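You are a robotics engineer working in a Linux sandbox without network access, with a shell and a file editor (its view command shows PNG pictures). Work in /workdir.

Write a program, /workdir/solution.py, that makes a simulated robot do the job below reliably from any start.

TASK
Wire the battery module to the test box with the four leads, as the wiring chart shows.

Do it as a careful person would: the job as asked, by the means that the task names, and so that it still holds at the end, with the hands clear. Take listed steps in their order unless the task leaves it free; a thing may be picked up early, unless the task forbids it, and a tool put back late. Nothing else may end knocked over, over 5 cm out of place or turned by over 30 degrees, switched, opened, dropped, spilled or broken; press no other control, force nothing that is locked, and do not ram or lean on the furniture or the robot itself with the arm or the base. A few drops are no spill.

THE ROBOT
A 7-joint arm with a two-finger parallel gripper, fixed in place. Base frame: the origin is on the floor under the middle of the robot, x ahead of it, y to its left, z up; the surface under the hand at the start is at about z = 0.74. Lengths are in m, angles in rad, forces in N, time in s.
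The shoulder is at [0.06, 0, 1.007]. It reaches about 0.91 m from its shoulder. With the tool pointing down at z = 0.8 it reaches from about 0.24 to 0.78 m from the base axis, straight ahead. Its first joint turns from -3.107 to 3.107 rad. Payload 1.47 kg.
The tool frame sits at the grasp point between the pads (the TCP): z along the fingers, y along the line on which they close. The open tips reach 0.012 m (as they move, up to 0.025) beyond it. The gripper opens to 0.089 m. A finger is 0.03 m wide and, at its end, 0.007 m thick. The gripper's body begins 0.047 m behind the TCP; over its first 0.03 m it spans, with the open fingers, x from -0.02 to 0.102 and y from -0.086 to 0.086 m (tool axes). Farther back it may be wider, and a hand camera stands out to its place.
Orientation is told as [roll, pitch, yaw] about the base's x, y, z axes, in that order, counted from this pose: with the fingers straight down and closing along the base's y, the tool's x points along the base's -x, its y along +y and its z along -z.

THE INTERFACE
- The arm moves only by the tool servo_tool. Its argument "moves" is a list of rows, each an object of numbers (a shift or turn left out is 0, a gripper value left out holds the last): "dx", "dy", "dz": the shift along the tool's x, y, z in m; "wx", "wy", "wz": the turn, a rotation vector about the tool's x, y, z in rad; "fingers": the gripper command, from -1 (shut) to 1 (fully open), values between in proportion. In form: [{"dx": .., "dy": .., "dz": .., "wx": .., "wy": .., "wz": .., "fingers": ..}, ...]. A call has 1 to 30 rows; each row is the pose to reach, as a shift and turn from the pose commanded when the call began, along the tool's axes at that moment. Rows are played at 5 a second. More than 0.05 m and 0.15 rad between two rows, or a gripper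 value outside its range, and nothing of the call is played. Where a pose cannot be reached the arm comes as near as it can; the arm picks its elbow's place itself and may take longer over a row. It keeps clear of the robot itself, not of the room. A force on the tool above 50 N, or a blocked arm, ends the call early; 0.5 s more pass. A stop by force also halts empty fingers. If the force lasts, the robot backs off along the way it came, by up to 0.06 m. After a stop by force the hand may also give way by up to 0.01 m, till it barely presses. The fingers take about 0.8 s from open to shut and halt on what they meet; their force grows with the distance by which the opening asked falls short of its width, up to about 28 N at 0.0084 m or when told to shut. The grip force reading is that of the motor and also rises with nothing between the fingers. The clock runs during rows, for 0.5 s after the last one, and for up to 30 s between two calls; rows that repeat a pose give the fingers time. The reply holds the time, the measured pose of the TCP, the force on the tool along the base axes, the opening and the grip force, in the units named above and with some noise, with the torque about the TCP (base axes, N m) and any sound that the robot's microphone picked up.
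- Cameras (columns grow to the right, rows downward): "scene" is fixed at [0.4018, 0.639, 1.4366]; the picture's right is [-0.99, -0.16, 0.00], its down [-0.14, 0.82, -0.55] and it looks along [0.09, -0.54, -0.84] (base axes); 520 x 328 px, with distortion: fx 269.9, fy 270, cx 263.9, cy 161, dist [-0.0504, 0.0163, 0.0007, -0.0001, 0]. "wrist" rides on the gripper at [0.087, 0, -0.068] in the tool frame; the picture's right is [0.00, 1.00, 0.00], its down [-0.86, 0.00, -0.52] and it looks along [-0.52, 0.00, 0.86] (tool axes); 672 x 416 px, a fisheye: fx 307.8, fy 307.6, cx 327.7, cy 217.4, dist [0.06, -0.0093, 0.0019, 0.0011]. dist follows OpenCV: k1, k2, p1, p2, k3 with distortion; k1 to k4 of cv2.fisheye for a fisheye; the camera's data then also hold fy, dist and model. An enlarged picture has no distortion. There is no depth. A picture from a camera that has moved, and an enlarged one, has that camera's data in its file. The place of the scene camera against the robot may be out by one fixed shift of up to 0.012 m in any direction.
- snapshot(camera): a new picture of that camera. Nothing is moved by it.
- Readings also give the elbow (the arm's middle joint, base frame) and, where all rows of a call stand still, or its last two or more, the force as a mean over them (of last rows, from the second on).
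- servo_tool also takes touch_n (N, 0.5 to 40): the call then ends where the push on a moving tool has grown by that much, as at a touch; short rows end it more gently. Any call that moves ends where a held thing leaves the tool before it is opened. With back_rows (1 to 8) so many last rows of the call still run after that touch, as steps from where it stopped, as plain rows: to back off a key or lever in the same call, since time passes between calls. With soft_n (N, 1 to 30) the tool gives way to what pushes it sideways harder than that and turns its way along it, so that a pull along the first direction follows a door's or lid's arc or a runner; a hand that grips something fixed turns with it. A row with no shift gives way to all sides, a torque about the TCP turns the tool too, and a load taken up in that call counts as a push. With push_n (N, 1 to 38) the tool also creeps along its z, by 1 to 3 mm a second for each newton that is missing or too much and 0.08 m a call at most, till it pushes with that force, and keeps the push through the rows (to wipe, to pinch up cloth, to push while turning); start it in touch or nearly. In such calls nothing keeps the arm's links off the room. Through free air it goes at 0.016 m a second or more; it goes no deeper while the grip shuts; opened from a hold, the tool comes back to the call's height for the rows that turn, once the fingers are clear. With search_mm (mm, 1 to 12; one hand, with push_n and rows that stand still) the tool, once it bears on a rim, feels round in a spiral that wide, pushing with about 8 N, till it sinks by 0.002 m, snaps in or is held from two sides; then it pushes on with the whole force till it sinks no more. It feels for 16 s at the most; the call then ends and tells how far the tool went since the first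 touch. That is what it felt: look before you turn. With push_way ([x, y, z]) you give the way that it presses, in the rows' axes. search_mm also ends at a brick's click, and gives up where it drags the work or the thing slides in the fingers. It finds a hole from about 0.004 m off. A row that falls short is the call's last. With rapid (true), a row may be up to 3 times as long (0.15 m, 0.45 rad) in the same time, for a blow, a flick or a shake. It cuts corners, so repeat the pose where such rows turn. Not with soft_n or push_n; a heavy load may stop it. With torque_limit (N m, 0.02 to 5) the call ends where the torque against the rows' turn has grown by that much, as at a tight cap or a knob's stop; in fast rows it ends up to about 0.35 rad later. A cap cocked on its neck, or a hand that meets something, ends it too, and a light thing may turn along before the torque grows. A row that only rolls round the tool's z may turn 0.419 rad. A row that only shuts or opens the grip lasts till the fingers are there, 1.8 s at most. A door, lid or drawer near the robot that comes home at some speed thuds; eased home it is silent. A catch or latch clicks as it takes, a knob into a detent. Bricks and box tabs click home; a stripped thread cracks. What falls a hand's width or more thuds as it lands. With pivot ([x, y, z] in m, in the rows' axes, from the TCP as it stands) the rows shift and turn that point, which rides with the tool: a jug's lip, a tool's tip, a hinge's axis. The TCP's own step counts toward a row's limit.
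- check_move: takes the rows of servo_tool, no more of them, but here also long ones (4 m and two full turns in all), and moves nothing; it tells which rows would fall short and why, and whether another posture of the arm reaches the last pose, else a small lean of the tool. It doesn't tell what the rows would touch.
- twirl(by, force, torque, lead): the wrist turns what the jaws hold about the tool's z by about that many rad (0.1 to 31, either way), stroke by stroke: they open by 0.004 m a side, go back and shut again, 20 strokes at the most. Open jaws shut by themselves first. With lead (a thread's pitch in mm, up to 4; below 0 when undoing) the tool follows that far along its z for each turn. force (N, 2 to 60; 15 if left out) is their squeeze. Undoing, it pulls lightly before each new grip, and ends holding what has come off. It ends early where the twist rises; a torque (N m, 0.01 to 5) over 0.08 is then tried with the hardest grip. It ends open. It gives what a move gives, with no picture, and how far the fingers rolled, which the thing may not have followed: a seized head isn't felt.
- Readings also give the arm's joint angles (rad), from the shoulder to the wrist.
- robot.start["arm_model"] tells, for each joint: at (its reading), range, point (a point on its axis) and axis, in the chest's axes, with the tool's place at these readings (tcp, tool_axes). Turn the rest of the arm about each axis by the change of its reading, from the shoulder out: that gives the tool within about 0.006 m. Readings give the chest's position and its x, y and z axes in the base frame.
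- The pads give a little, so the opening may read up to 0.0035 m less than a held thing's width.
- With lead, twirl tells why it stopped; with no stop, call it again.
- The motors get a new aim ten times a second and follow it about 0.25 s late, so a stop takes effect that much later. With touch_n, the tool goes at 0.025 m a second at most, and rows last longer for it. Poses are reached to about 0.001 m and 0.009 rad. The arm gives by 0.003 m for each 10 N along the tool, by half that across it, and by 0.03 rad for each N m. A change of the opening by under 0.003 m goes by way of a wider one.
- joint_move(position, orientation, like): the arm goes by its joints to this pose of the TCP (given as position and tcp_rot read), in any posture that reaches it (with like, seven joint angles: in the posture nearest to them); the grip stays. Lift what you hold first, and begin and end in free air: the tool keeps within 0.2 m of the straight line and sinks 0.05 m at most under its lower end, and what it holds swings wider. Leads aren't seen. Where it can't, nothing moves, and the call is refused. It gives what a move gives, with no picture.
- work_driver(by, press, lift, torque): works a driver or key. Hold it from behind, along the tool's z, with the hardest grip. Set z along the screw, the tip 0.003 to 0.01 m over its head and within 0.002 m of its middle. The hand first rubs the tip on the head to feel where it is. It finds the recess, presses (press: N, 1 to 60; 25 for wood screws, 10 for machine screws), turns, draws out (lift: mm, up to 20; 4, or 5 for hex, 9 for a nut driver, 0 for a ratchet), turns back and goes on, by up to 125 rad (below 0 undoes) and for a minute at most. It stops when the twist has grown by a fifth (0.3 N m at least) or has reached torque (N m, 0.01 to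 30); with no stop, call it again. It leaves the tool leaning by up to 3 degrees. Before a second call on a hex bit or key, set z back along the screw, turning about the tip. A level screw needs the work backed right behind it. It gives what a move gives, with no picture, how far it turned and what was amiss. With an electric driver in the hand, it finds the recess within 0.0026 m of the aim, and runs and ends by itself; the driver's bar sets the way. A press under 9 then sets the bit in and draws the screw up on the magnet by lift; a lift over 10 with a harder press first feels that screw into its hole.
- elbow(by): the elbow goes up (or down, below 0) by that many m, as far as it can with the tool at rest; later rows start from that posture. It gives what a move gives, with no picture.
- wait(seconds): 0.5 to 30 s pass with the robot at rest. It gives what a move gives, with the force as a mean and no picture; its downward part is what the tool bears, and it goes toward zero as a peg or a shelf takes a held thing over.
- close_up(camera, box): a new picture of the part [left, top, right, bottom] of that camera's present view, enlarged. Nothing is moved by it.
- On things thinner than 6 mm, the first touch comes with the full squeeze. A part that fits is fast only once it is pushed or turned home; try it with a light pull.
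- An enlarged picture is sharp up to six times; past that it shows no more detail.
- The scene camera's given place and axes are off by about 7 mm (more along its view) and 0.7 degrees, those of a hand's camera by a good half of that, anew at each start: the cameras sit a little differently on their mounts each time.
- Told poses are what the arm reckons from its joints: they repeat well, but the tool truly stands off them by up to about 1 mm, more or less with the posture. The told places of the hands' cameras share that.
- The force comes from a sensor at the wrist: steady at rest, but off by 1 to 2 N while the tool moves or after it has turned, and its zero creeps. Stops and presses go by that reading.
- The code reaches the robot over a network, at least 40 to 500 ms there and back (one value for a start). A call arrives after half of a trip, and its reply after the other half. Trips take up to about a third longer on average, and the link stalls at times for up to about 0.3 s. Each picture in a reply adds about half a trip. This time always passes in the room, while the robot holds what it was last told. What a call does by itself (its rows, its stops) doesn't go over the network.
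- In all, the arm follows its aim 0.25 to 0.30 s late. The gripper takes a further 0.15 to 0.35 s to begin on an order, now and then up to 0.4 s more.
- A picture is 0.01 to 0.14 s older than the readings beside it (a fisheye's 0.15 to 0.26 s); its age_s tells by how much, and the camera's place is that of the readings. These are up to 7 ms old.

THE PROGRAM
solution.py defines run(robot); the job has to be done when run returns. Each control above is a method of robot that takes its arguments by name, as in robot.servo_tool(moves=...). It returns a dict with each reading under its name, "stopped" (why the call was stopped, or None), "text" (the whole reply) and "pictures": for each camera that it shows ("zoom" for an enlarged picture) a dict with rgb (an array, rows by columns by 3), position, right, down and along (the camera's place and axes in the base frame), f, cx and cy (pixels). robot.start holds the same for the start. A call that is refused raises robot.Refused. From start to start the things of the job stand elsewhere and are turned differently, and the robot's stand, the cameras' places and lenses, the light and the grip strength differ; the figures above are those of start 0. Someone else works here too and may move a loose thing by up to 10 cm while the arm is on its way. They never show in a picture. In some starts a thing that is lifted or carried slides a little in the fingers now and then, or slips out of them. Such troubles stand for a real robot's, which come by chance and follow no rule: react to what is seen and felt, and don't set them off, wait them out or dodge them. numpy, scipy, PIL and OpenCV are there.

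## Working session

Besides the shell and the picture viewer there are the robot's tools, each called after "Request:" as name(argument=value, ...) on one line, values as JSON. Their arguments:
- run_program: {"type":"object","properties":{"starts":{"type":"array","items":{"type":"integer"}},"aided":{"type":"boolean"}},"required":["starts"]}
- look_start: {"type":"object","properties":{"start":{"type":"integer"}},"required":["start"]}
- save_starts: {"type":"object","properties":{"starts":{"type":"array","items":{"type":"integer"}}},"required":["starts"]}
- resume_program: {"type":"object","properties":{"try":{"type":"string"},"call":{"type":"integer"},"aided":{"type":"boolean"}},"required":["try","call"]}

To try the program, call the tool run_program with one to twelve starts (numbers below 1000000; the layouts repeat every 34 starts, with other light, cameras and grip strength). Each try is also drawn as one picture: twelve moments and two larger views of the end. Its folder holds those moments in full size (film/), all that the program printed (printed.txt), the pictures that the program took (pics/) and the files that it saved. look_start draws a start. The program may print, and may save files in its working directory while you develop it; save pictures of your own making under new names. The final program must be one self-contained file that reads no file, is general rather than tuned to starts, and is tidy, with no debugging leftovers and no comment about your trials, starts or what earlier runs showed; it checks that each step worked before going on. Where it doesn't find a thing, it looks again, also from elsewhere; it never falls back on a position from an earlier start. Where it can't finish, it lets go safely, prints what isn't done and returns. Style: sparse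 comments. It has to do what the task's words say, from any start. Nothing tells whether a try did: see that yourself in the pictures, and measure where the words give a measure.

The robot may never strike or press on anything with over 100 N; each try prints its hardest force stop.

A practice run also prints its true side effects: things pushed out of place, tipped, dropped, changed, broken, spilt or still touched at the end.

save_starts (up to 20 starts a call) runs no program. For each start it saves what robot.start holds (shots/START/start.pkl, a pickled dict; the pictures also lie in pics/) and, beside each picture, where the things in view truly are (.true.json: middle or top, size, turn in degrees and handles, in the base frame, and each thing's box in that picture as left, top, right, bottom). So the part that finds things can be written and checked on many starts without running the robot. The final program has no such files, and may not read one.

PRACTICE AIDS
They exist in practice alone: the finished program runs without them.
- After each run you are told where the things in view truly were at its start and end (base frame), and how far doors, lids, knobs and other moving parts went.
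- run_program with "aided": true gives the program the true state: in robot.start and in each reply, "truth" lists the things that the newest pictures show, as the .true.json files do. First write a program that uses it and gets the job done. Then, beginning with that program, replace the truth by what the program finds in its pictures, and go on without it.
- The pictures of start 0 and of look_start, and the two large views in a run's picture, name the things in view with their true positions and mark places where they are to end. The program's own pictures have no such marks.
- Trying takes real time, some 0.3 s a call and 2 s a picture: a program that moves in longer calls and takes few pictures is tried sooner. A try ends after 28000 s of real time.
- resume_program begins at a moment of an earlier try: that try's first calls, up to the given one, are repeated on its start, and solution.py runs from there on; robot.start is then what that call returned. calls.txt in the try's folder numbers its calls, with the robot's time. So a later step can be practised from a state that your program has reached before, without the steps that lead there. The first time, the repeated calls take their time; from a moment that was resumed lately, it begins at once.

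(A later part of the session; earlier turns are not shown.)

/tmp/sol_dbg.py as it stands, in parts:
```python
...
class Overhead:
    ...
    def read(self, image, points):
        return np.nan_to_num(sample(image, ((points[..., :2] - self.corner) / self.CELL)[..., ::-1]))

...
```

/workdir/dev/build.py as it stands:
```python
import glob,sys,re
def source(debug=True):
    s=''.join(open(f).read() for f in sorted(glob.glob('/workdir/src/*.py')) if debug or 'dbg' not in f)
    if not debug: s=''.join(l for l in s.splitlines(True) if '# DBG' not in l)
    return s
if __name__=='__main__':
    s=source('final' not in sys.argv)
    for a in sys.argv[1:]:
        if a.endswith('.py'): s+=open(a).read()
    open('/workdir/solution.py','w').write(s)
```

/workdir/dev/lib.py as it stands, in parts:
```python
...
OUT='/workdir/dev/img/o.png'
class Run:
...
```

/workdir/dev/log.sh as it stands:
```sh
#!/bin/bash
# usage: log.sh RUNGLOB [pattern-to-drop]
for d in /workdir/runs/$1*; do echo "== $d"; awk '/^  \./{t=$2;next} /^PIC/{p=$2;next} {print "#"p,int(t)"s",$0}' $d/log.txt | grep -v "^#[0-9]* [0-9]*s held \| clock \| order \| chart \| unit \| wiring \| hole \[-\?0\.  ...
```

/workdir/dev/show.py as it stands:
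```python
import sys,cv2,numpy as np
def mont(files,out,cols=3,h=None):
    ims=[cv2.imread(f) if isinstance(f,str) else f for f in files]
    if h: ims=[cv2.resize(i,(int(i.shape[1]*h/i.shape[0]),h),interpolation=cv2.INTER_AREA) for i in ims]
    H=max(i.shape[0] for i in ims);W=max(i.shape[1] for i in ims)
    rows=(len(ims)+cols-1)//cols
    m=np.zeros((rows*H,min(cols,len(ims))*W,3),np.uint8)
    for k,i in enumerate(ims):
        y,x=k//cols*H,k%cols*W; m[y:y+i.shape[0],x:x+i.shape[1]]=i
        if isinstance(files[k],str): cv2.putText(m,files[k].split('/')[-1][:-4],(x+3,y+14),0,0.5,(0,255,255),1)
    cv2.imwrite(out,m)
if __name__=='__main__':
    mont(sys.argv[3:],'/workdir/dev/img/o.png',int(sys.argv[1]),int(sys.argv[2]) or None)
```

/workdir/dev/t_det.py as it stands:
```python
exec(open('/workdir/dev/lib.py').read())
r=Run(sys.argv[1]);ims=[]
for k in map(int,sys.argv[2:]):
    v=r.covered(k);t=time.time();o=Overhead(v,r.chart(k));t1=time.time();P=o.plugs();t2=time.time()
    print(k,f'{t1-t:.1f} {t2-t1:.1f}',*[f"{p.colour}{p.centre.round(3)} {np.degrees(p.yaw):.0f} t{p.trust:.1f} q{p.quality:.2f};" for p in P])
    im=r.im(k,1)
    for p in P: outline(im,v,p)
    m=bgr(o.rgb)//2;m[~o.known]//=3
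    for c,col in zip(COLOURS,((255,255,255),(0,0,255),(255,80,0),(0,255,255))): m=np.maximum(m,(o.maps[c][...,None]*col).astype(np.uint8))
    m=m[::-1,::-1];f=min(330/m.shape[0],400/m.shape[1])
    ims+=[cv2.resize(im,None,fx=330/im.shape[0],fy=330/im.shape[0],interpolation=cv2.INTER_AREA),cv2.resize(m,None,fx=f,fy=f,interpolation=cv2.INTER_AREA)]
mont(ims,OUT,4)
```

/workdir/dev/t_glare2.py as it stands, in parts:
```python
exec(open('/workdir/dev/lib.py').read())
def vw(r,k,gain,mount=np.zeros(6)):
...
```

```bash
cd /workdir && cat > dev/multi.py <<'EOF'
exec(open('/workdir/dev/lib.py').read())
ims=[]
for a in sys.argv[3:]:
    n,ks=a.split(':');r=Run(n if '_' in n else '022_start'+n)
    for k in ks.split(','):
        im=r.im(int(k));h=int(sys.argv[2]);im=cv2.resize(im,None,fx=h/im.shape[0],fy=h/im.shape[0],interpolation=cv2.INTER_AREA);cv2.putText(im,n,(4,h-8),0,0.6,(0,255,0),2);ims.append(im)
mont(ims,OUT,int(sys.argv[1]))
EOF
python3 dev/multi.py 5 380 107:15,17,19 218:32,34 206:29,32,34,51 225:50,58,60 210:41,46,53; W=200 dev/log.sh 022_start107 " in \[\| trace \| hole \| mount \| pushed \| check \| panel " | sed -n '/^#1[3-9] /p;/^#2[0-4] /p'
```

```text
#14 203s scan red[.603 .378] -19 t4.2 q.85; yellow[ .568 -.359] -2 t4.4 q.98; yellow[ .564 -.315] -0 t4.2 q.99; black[.458 .276] 56 t4.2 q.88;
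#14 203s CHOICE black box [.4583 .2761 .751] (.0,.18,.0,.008,.024,.0) 0 True
#15 220s scan
#15 220s TROUBLE the black plug is not where it was seen
#16 235s scan red[.603 .381] -20 t4.8 q.98; red[.622 .42 ] -28 t4.5 q.86; black[.457 .283] 48 t4.5 q.96;
#16 235s CHOICE black box [.4574 .2832] (.0,.18,.0,.008,.024,.0) .0222 True
#17 251s scan
#17 251s TROUBLE the black plug is not where it was seen
#18 265s scan red[.603 .381] -19 t4.7 q.94; red[.622 .42 ] -23 t4.6 q.92; black[.46 .274] 34 t3.8 q.69;
#18 265s CHOICE black box [.4595 .2745 .7576] (.0,-.06,.0,.008,.024,.0) .397 True
#19 284s scan
#19 284s TROUBLE the black plug is not where it was seen
#21 298s UNPLUG black module
#21 326s LANE black [.4784 -.5296] [.1646 .9864 0.]
#23 435s scan red[.603 .378] -20 t4.3 q.91; yellow[ .568 -.359] -1 t4.3 q.97; yellow[ .565 -.315] 1 t4.2 q.98;
#24 447s scan red[.603 .381] -21 t4.8 q.99; red[.622 .42 ] -28 t4.6 q.90;
```

View /workdir/dev/img/o.png

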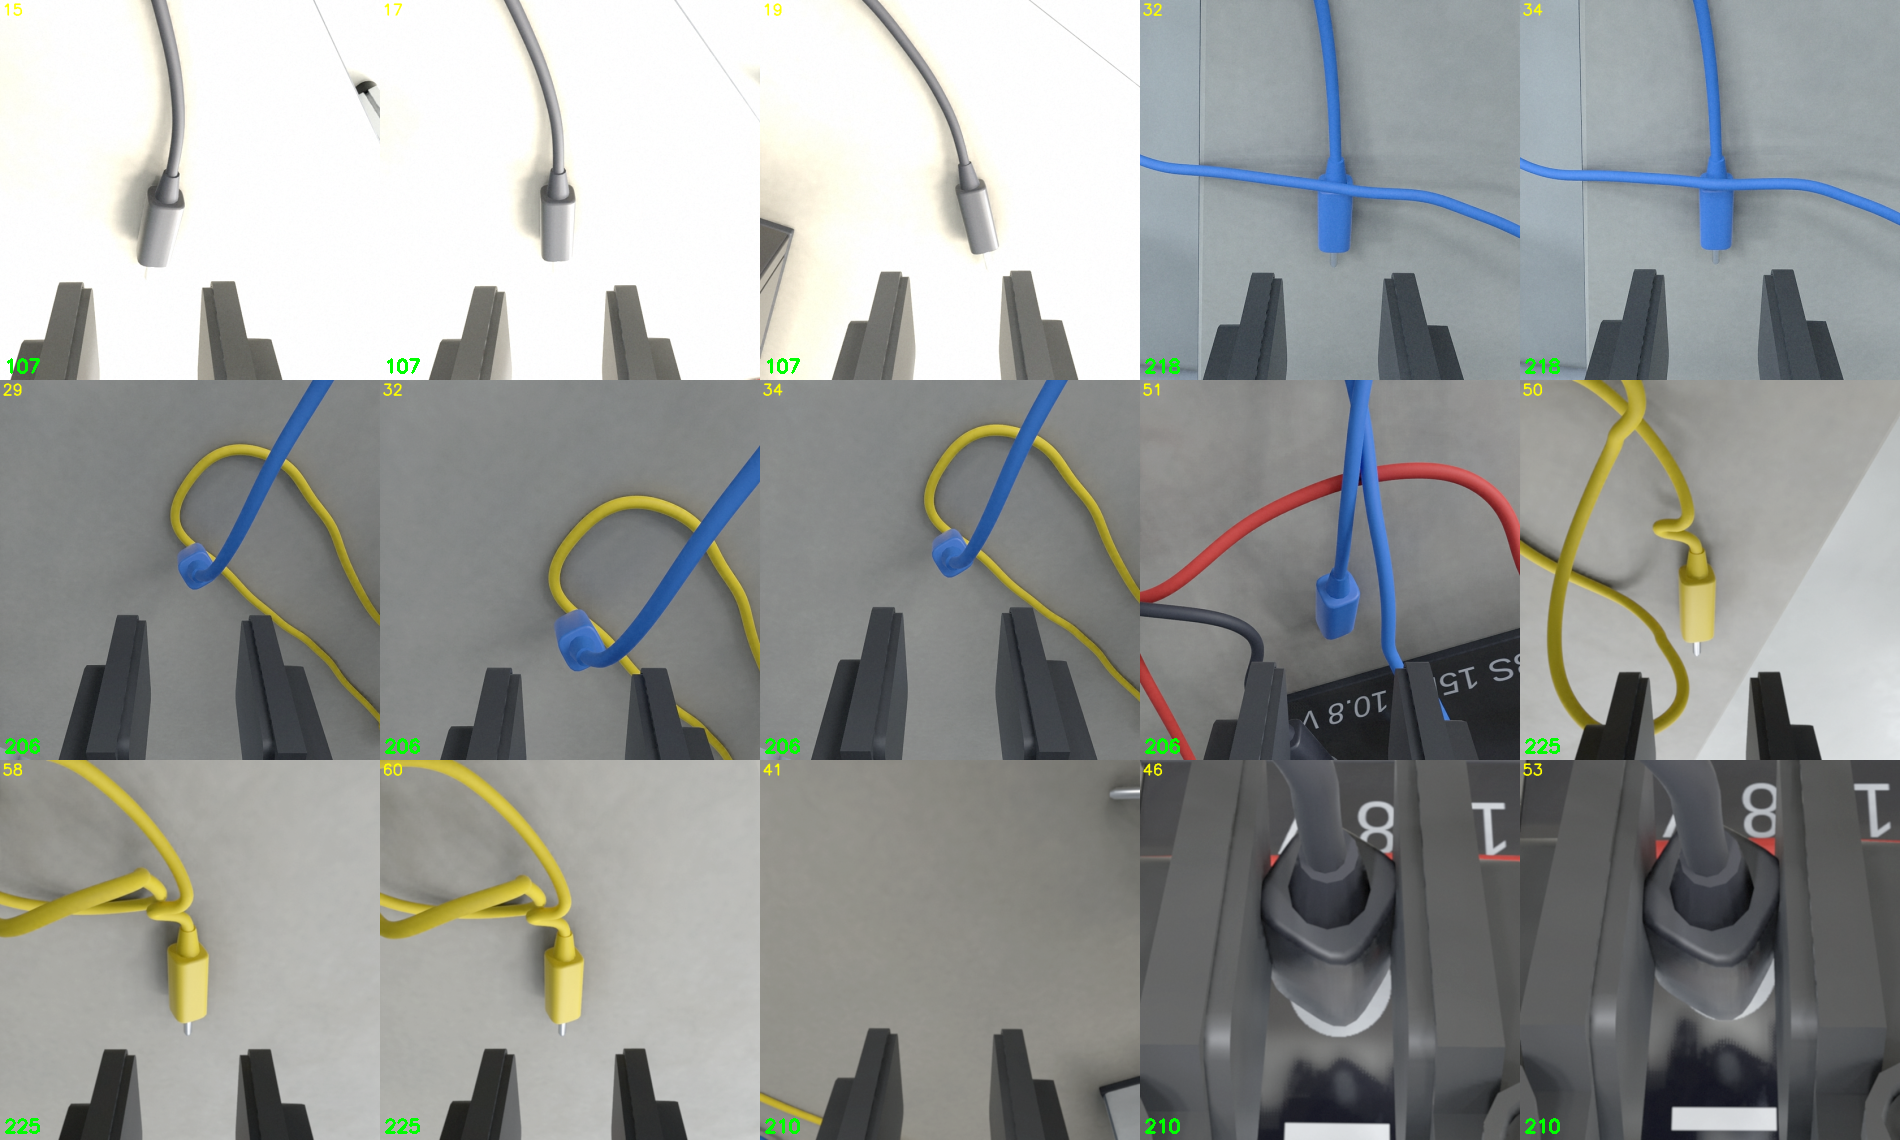

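```bash
cd /workdir && python3 dev/t_det.py 022_start225 50 58 60 | cut -c1-200; cp dev/img/o.png dev/img/o1.png; python3 dev/t_det.py 022_start107 15 17 19 | cut -c1-200; python3 - <<'EOF'
import cv2,numpy as np
a,b=cv2.imread('/workdir/dev/img/o1.png'),cv2.imread('/workdir/dev/img/o.png');w=max(a.shape[1],b.shape[1])
cv2.imwrite('/workdir/dev/img/o.png',np.vstack([np.pad(x,((0,0),(0,w-x.shape[1]),(0,0))) for x in (a,b)]))
EOF
grep -h "not where" -B6 runs/021*/log.txt runs/020_start1{02,04,05,06,11,12,13,14,17,18}/log.txt | grep -c "^scan"
```

```text
50 0.1 1.5
58 0.1 2.6
60 0.0 3.8
15 0.0 1.3
17 0.1 0.0
19 0.1 0.0
12
```

View /workdir/dev/img/o.png

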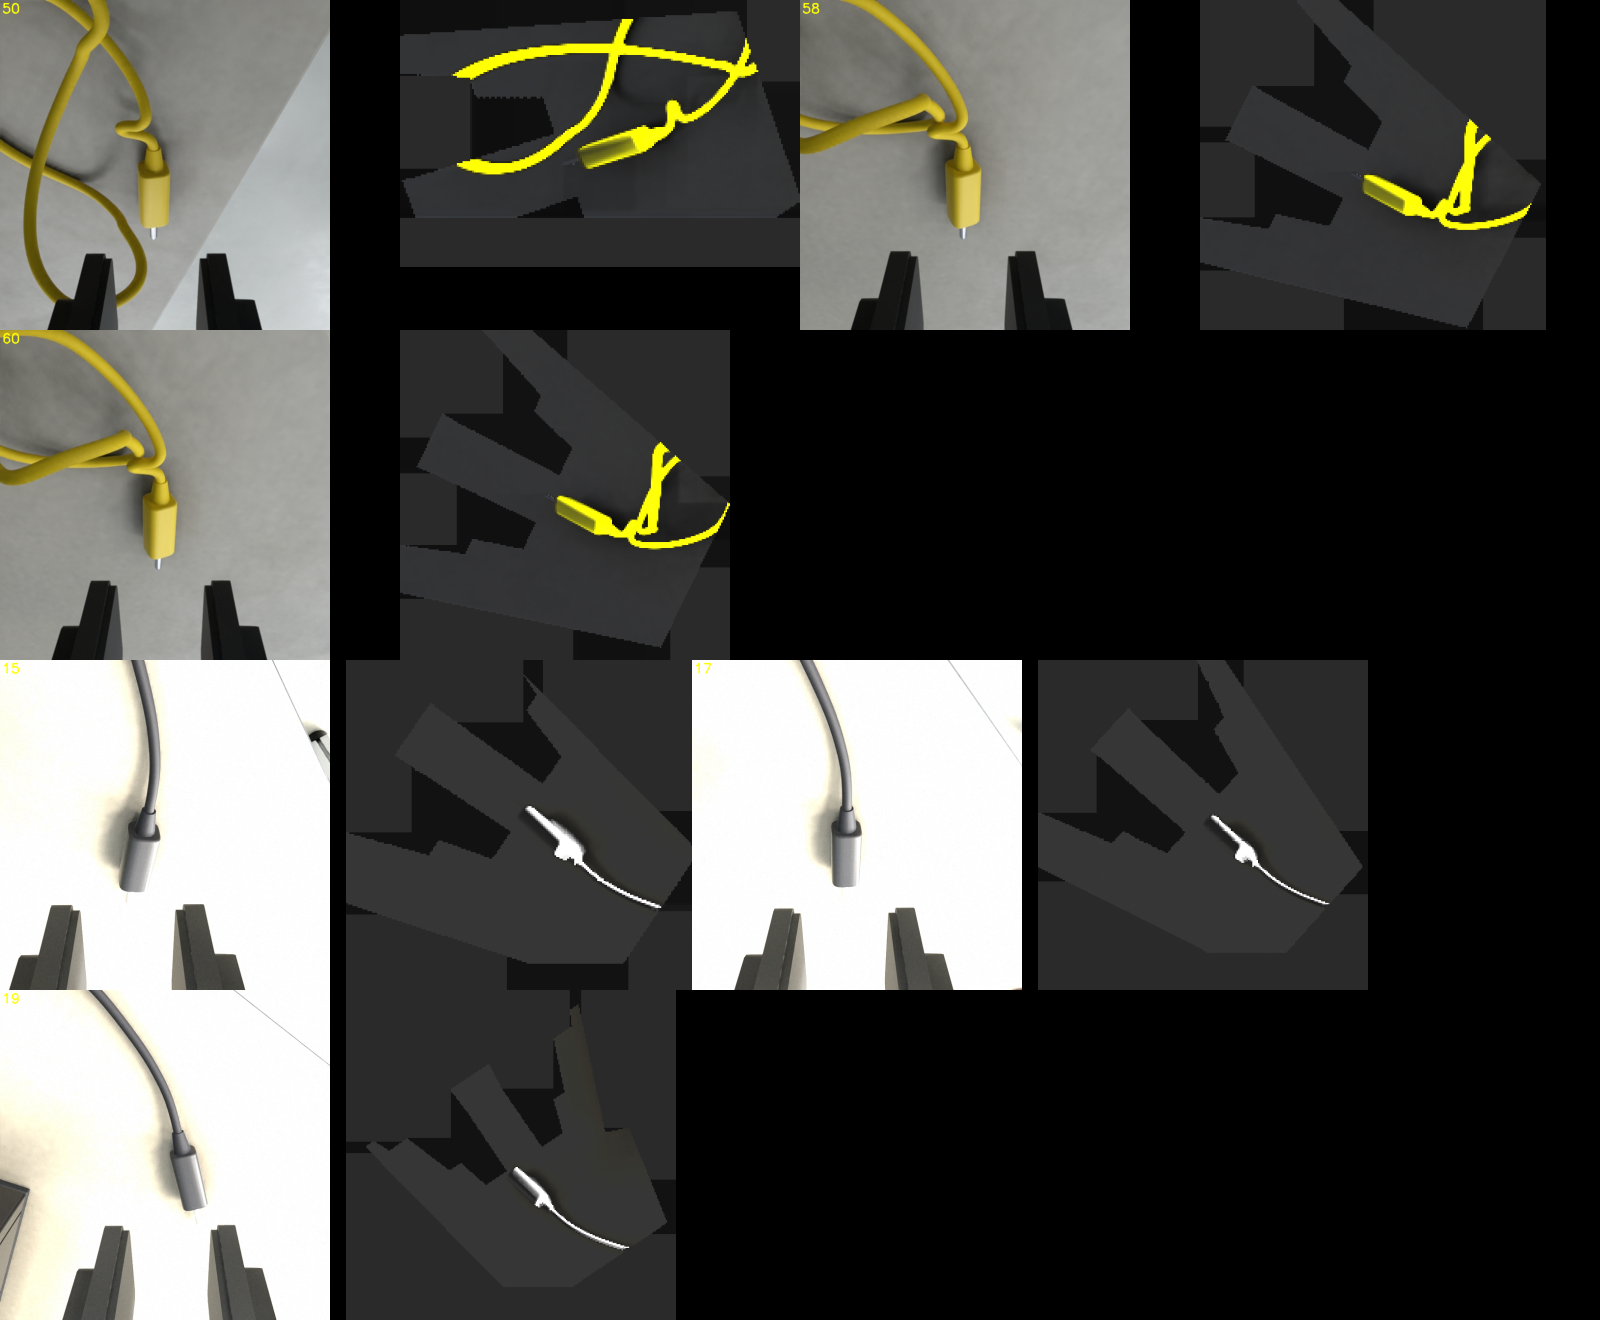

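```bash
cd /workdir; ls src dev; wc -l src/*.py; cat src/g_plan.py
```

```text
dev:
base.py
build.py
cal.py
cal9.pkl
collect.py
ed.py
fing.py
geo.py
head.py
img
kin.py
lib.py
log.sh
m7.pkl
mont.py
multi.py
pics.py
show.py
src_014
src_019
src_020
src_021
src_022
t_chart.py
t_chroma.py
t_det.py
t_disc.py
t_fetch.py
t_glare.py
t_glare2.py
t_held.py
t_held2.py
t_held3.py
t_hit.py
t_hole.py
t_ik.py
t_jm.py
t_lay.py
t_plan.py
t_plugs.py
t_reg.py
t_room.py
t_stat.py
t_sweep.py
t_trace.py
t_v.py
t_way.py
t_why.py
truth.py
x_cam.py
x_lift.py
x_nudge.py
x_part.py
x_unplug.py

src:
a_geom.py
b_units.py
c_chart.py
d_plugs.py
e_hand.py
f_arm.py
g_plan.py
h_job.py
z_dbg.py
  157 src/a_geom.py
  169 src/b_units.py
  118 src/c_chart.py
  268 src/d_plugs.py
   31 src/e_hand.py
  118 src/f_arm.py
  289 src/g_plan.py
  643 src/h_job.py
   44 src/z_dbg.py
 1837 total


HOVER, LOOK = 0.14, 0.07
RELEASE, HOLDING = 0.026, 0.014
LEAD = 0.545
SIDE_FACE = lattice(np.arange(-0.014, 0.015, 0.002), [0.0], np.arange(-0.005, 0.006, 0.002)).reshape(-1, 3)

# The hand's way to a socket: how far short of it, how far above it, and the room needed there.
APPROACH = ((0.0, 0.0, 0.001), (0.015, 0.0, 0.004), (0.03, 0.0, 0.005), (0.04, 0.025, 0.004), (0.05, 0.07, 0.005))
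WayIn = collections.namedtuple("WayIn", "cost wrist plug")


def hand_clearance(position, axes, opening, blocks):
    return clearance(position + hand_points(opening) @ axes.T, blocks)


def pad_cover(held):
    """The share of a held plug's side that lies between the pads."""
    points = held.place(SIDE_FACE)
    return np.mean((np.abs(points[:, 0]) < 0.015) & (points[:, 2] < FINGERTIP))


def tool_pose(held, centre, yaw):
    """Where the tool must be for the held plug to lie level at this place."""
    axes = turn(yaw * UP) @ held.axes.T
    return centre - axes @ held.centre, axes


def seat_pose(held, unit, index, short=0.0):
    return tool_pose(held, unit.at(SOCKET_OFFSETS[index], 0.0, -BODY[0] - short), unit.yaw)


def tipped(held, angle):
    """The held plug once it has turned between the pads."""
    side = held.place(SIDE_FACE)
    pivot = np.clip(side, [-0.015, 0.0, 0.0], [0.015, 0.0, FINGERTIP]).mean(0)
    rotation = turn([0.0, angle, 0.0])
    return held.carried(pivot - rotation @ pivot, rotation)


class Grasp:
    """A pose of the tool in which to close on a plug or a piece of cable, and how that will then sit in the hand."""

    def __init__(self, plug, held, position, axes, opening):
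        self.plug, self.held, self.position, self.axes, self.opening = plug, held, position, axes, opening
        self.cost, self.joints = np.inf, None

    def short_of(self, distance):
        return self.position - distance * self.axes[:, 2]


def lying_grasp(plug, flip, lean, roll, back, opening, aside):
    """A grasp with the fingertips just above what the plug lies on."""
    axes = tool_axes(plug.yaw + flip, lean, roll)
    point = plug.centre + turn(plug.yaw * UP) @ [-back, aside, 0.0]
    rise = np.cross(heading(plug.yaw), axes[:, 1])
    height = max(BENCH_Z + 0.001 + np.abs(axes[2, :2]) @ [0.015, opening / 2 + 0.007], point[2] - 0.008)
    position = point + rise * (height - point[2]) / rise[2] - FINGERTIP * axes[:, 2]
    lie = turn(flip * UP) @ turn([0.0, -np.arcsin(plug.axes[2, 0]), 0.0])
    held = Plug(plug.colour, (plug.centre - position) @ axes * [1, 0, 1], tool_axes(0.0, lean).T @ lie)
    held.args = flip, lean, roll, back, opening, aside  # DBG
    return Grasp(plug, held, position, axes, opening)


def grasp_styles():
    """All the ways to hold a plug, the handiest first."""
    styles = []
    for flip, lean, roll, back, (opening, aside) in itertools.product(
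            (0.0, np.pi), (0.18, 0.08, 0.28, 0.38, 0.5, 0.65, -0.06, -0.22, -0.38, -0.55), (0.0, 0.15, -0.15, 0.3, -0.3),
            (0.008, 0.004, 0.012, -0.002), ((0.024, 0.0), (0.02, 0.002), (0.02, -0.002), (0.017, 0.0))):
        cost = (abs(lean + 0.15 if flip else lean - 0.18) + 1.5 * abs(roll) + 25 * abs(back - 0.008) + 35 * (0.024 - opening)
                + 1.0 * bool(flip))
        styles.append((cost, (flip, lean, roll, back, opening, aside)))
    return sorted(styles)


class Planner:
    """Chooses grasps and ways that keep the hand clear of the units and the chart."""

    STYLES = grasp_styles()

    def __init__(self, arm):
        self.arm, self.units, self.chart, self.seats = arm, {}, None, []

    def seated(self):
        return [Block(self.units[kind].at(SOCKET_OFFSETS[index], 0.0, -0.019), turn(self.units[kind].yaw * UP), BODY + [0.004, 0, 0])
                for kind, index in self.seats]

    def blocks(self):
        return [unit.block() for unit in self.units.values()] + (self.chart.blocks() if self.chart else []) + self.seated()

    def way_in(self, held, unit, index, wrist):
        """How to plug in a plug held this way, with the last joint now at wrist; None if it can't be done."""
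        position, axes = seat_pose(held, unit, index)
        if axes[:, 0] @ unit.inward > 0 or not -0.2 < axes[:, 2] @ unit.inward < 0.5 or pad_cover(held) < 0.15:
            return None
        if hand_clearance(position, axes, RELEASE, [unit.block()]) < 0.001:
            return None
        blocks = self.blocks()
        for opening, roll in itertools.product((RELEASE, HOLDING), (0.0, 0.2, -0.2, 0.35, -0.35, 0.5, -0.5)):
            plug = held.shifted([0, 0, 0, roll, 0, 0])
            position, axes = seat_pose(plug, unit, index)
            if all(hand_clearance(position - back * unit.inward + up * UP, axes, opening, blocks) > room for back, up, room in APPROACH):
                ways = []
                for side in (2.0, -2.0):
                    home, before = (self.arm.posture(position - back * (0.085 * unit.inward - 0.04 * UP), axes, side) for back in (0, 1))
                    if home and before:
                        cost = 0.8 * max(home[1], before[1]) + 0.15 * max(abs(before[0][6] - wrist) - 1.5, 0) + 0.5 * abs(roll)
                        ways.append(WayIn(cost, before[0][6], plug))
                if ways:
                    return min(ways, key=lambda way: way.cost)
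        return None

    def seating(self, held, unit, index):
        """The way in for a plug that is in the hand; the socket can tip it a little, so that the hand fits."""
        options = (tipped(held, side * angle) for angle in np.arange(0.0, 0.21, 0.04) for side in (1, -1))
        return next((way for plug in options if (way := self.way_in(plug, unit, index, self.arm.joints[6]))), None)

    def crowding(self, grasp, others):
        """A cost for coming near other things on the way to a grasp; None if the hand would touch one."""
        blocks = self.blocks()
        nearby = [block for other in others if other is not grasp.plug and np.linalg.norm(other.centre - grasp.plug.centre) < 0.08
                  for block in (other.block(), Block(other.place([0.002, 0, 0]), other.axes, [0.027, 0.0025, 0.0025]))]
        gap = clearance(grasp.position + tip_points(grasp.opening) @ grasp.axes.T, nearby)
        room = hand_clearance(grasp.position, grasp.axes, grasp.opening, blocks) if gap > 0.0005 else 0.0
        if room < 0.004 or any(hand_clearance(grasp.short_of(d), grasp.axes, grasp.opening, blocks) < 0.004 + 0.08 * d
                               for d in (0.035, LOOK, HOVER)):
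            return None
        return 60 * max(0.012 - room, 0) + 100 * max(0.003 - gap, 0)

    def postures(self, grasp):
        """For each side of the last joint's stop that serves: the joints at hover, that joint at the grasp, the strain."""
        pairs = [(self.arm.posture(grasp.short_of(HOVER), grasp.axes, roll), self.arm.posture(grasp.position, grasp.axes, roll))
                 for roll in (2.0, -2.0)]
        return [(high[0], low[0][6], max(high[1], low[1])) for high, low in pairs if high and low]

    def grasp(self, plug, unit, index, others, worst, overhead=None):
        """The best grasp. One from which the plug has to be laid down and taken anew costs more."""
        best, postures = None, {}
        for cost, style in self.STYLES:
            if cost > (best.cost if best else worst):
                break
            if postures.get(style[:3]) == []:
                continue
            grasp = lying_grasp(plug, *style)
            cover = pad_cover(grasp.held)
            crowding = self.crowding(grasp, others) if cover > 0.3 else None
            if crowding is None:
                continue
            if style[:3] not in postures:
                postures[style[:3]] = self.postures(grasp)
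            cost += crowding + max(0.5 - cover, 0) + (overhead.in_the_way(grasp) if overhead else 0.0)
            for joints, wrist, strain in postures[style[:3]] if cost < (best.cost if best else worst) else []:
                way = self.way_in(grasp.held, unit, index, wrist)
                total = cost + 0.8 * strain + (way.cost if way else 1.0 * (not style[0]))
                if total < grasp.cost:
                    grasp.cost, grasp.joints = total, joints
                    grasp.direct = way is not None  # DBG
            if grasp.cost < (best.cost if best else worst):
                best = grasp
        return best

    def pinch(self, pieces, plugs, foreign, spent):
        """The best way to take a lead by its cable, not far from one of its plugs and away from the points of other leads."""
        options, best = [], None
        for piece, steepness in pieces:
            far = min((np.linalg.norm(plug.centre - piece.centre) for plug in plugs if plug.colour == piece.colour), default=0.1)
            if far > 0.04 and self.chart.bench_margin(piece.centre) > 0.01:
                cost = 3 * far + steepness + 0.4 * sum(np.linalg.norm(piece.centre - place) < 0.025 for place in spent)
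                beside = np.linalg.norm((foreign - piece.centre) * [1, 1, 0.3], axis=1).min(initial=1.0)
                cost += 0.15 * (piece.centre[2] > BENCH_Z + 0.01) + 60 * max(0.035 - beside, 0)
                options += [(cost + 0.5 * abs(askew) + 10 * lean ** 2, piece.shifted([0, 0, 0, 0, 0, askew]), flip, lean)
                            for askew in (0.0, 0.35, -0.35, 0.7, -0.7) for flip in (0.0, np.pi) for lean in (0.0, 0.15, -0.15, 0.3, -0.3)]
        for cost, piece, flip, lean in sorted(options, key=lambda option: option[0]):
            if best and cost > best.cost:
                break
            grasp = lying_grasp(piece, flip, lean, 0.0, 0.0, 0.024, 0.0)
            crowding = self.crowding(grasp, plugs)
            for joints, _, strain in self.postures(grasp) if crowding is not None else []:
                total = cost + crowding + 2 * strain
                if not best or total < best.cost:
                    grasp.cost, grasp.joints, best = total, joints, grasp
        return best

    def spots(self):
        """Places on the front of the bench that the arm reaches."""
        grid = lattice(np.arange(-0.42, -0.1, 0.025), np.arange(-0.55, 0.56, 0.025)).reshape(-1, 2)
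        spots = self.chart.on_bench(grid[:, 0], grid[:, 1], BODY[2])
        return spots[(self.room(spots) > 0.055) & (np.abs(np.linalg.norm(spots[:, :2], axis=1) - 0.55) < 0.19)]

    def room(self, points):
        return np.min([block.gap(points) for block in self.blocks()], axis=0)

    def unfitness(self, points, others):
        """How poor these places are for a plug to lie in. Other leads are taken to run straight back from their plugs."""
        behind = np.arange(-0.2, 0.03, 0.02)[:, None]
        cables = np.vstack([np.zeros(3)] + [plug.centre + behind * plug.axes[:, 0] for plug in others + self.seated()])
        apart = np.linalg.norm((points[..., None, :] - cables)[..., :2], axis=-1).min(-1)
        return (8 * np.maximum(0.12 - self.room(points), 0) + 10 * np.maximum(0.09 - self.chart.bench_margin(points), 0)
                + 4 * np.maximum(np.linalg.norm(points[..., :2], axis=-1) - 0.66, 0) + 8 * np.maximum(0.06 - apart, 0))

    def lane(self, start, length, others, spent):
        """An open stretch of bench along which to draw a lead out, as its first point and its direction."""
        spots, askew = self.spots(), np.arange(-1.2, 1.21, 0.3)
        yaws = np.arctan2(spots[:, 1], spots[:, 0])[:, None] + askew
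        ways = -np.stack([np.cos(yaws), np.sin(yaws), 0 * yaws], -1)
        points = spots[:, None, None] + ways[:, :, None] * np.linspace(0.0, length, 5)[:, None]
        unfit = self.unfitness(points, others)
        detour = 0.5 * np.linalg.norm(spots - start, axis=1) + sum(0.3 * (np.linalg.norm(spots - place, axis=1) < 0.04) for place in spent)
        cost = unfit.max(-1) + unfit.mean(-1) + 0.2 * np.abs(askew) + detour[:, None]
        cost += 10 * np.maximum(0.34 - np.linalg.norm(spots[:, None, :2] + 0.2 * ways[..., :2], axis=-1), 0)
        spot, way = np.unravel_index(np.argmin(cost), cost.shape)
        return spots[spot], ways[spot, way]

    def hoist(self, held, spot):
        """Corner points that take the held part of a lead so high that all the rest hangs free over this spot."""
        start = self.arm.position + self.arm.axes @ held.centre
        return [start - 0.08 * self.arm.axes[:, 2], spot + 0.03 * heading(np.arctan2(spot[1], spot[0])) + (LEAD + 0.15) * UP]

    def free_spot(self, held, unit, index, others, anchor):
        """A place, a heading and an angle of the last joint at which to lay the held plug down, to be taken well."""
        here, blocks, spots = held.carried(self.arm.position, self.arm.axes), self.blocks(), self.spots()
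        costs = self.unfitness(spots, others) + np.linalg.norm(spots - here.centre, axis=1)
        if anchor is not None:
            costs += 5 * np.maximum(np.linalg.norm(spots - anchor, axis=1) - 0.7 * LEAD, 0)
        options = [(cost + 0.03 * abs(wrap(yaw - here.yaw)), spot, yaw) for cost, spot in zip(costs, spots)
                   for yaw in np.arctan2(spot[1], spot[0]) + np.array([-0.6, -0.3, 0.0, 0.3, 0.6])]
        usable = []
        for _, spot, yaw in sorted(options, key=lambda option: option[0])[:150]:
            position, axes = tool_pose(held, spot, yaw)
            if len(usable) < 15 and hand_clearance(position, axes, RELEASE, blocks) > 0.02:
                low, high = (self.arm.posture(position + up * UP, axes, self.arm.joints[6]) for up in (0.0, 0.12))
                if low and high:
                    usable.append((spot, yaw, high[0][6]))
                    if self.grasp(Plug(held.colour, spot, turn(yaw * UP)), unit, index, others, 0.7):
                        return usable[-1]
        return usable[0] if usable else None

    def way_round(self, start, goal):
        """Corner points of the shortest way over the bench that passes in front of the units, not over them."""
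        module, box, wide = self.units["module"], self.units["box"], UNIT_WIDTH / 2 + 0.06
        blocks = [module.block(), box.block(), Block((module.block().centre + box.block().centre) / 2, np.eye(3), [0.03, 0.1, 0.05])]
        corners = [*module.at([wide, wide, -wide / 2, -wide], 0.0, [UNIT_DEPTH + 0.05, -0.09, -0.09, -0.09]),
                   *box.at([wide, wide / 2, -wide, -wide], 0.0, [-0.09, -0.09, -0.09, UNIT_DEPTH + 0.05])]
        points = np.vstack([start, goal, *(corner for corner in corners if clearance(corner, blocks) > 0.055)])
        points[:, 2] = BENCH_Z + 0.04
        lengths = np.linalg.norm(points[:, None] - points, axis=-1) + 1e-6
        for a, b in itertools.combinations(range(len(points)), 2):
            needed = min(0.05, clearance(points[[a, b]], blocks) - 0.004)
            lengths[a, b] = lengths[b, a] = lengths[a, b] + 50 * max(needed - clearance(np.linspace(points[a], points[b], 30), blocks), 0)
        before, way = shortest_path(lengths, indices=0, return_predecessors=True)[1], [1]
        while way[0]:
            way.insert(0, before[way[0]])
        return points[way]

    def sweep(self, grip, goals, axes, wrist, heights, via):
        """Poses that bring a point of the hand through the points of via, then low over the bench to above the goals.

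        The tool turns to these axes, by the way round that takes the last joint to about wrist. Where it could
        not reach otherwise, it tilts outward."""
        arm, blocks, goal = self.arm, self.blocks(), goals[-1]
        start, twist = arm.position + arm.axes @ grip, arm.joints[6] - wrist
        orbit = np.arctan2(goal[1], goal[0]) - np.arctan2(start[1], start[0])
        twist += wrap(np.arctan2(axes[1, 0], axes[0, 0]) - np.arctan2(arm.axes[1, 0], arm.axes[0, 0]) - orbit - twist)
        rotation = angle_between(turn((orbit + twist) * UP) @ arm.axes, axes)
        way = np.vstack([self.way_round(via[-1], goals[0])[1:] if via else self.way_round(start, goals[0]), *goals[1:]])
        first = hand_clearance(arm.position, arm.axes, arm.opening, blocks)
        for height in heights:
            corners = np.vstack([start, *via, way * [1, 1, 0] + (BENCH_Z + height) * UP])
            points, _ = even_steps(corners, 0.02, np.hypot(np.linalg.norm(rotation), twist) / 0.07)
            rows = np.arange(1, len(points) + 1)
            spins = np.arctan2(points[:, 1], points[:, 0]) - np.arctan2(start[1], start[0]) + twist * rows / len(rows)
            upright = turn(spins[:, None] * UP) @ arm.axes @ turn(rotation * rows[:, None] / len(rows))
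            hinges = np.cross(points, UP) / np.linalg.norm(points[:, :2], axis=1, keepdims=True)
            needed = [next((tilt for tilt in np.arange(0.0, 0.4 + 2 * (point[2] - BENCH_Z), 0.1)
                            if arm.posture(point - turn(tilt * hinge) @ plain @ grip, turn(tilt * hinge) @ plain)), 0.0)
                      for point, hinge, plain in zip(points, hinges, upright)]
            tilts = np.minimum((needed - 0.04 * np.abs(rows[:, None] - rows)).max(1), 0.04 * np.minimum(rows, rows[::-1] - 1))
            poses = [(point - tilted @ grip, tilted) for point, tilted in zip(points, turn(tilts[:, None] * hinges) @ upright)]
            if min(hand_clearance(*pose, arm.opening, blocks) for pose in poses) > min(0.012, first - 0.002):
                break
        return poses

    def is_open(self, joints, target):
        """Whether the hand stays clear while the joints go straight to the target."""
        blocks = self.blocks() + [Block([0.7, 0.0, BENCH_Z], np.eye(3), [0.6, 0.9, 0.07])]
        count = int(np.abs(target - joints).max() / 0.12) + 3
        room = [hand_clearance(*self.arm.forward(q)[:2], RELEASE, blocks) for q in np.linspace(joints, target, count)]
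        return min(room) > min(0.03, room[0] - 0.003, room[-1] - 0.003)
```

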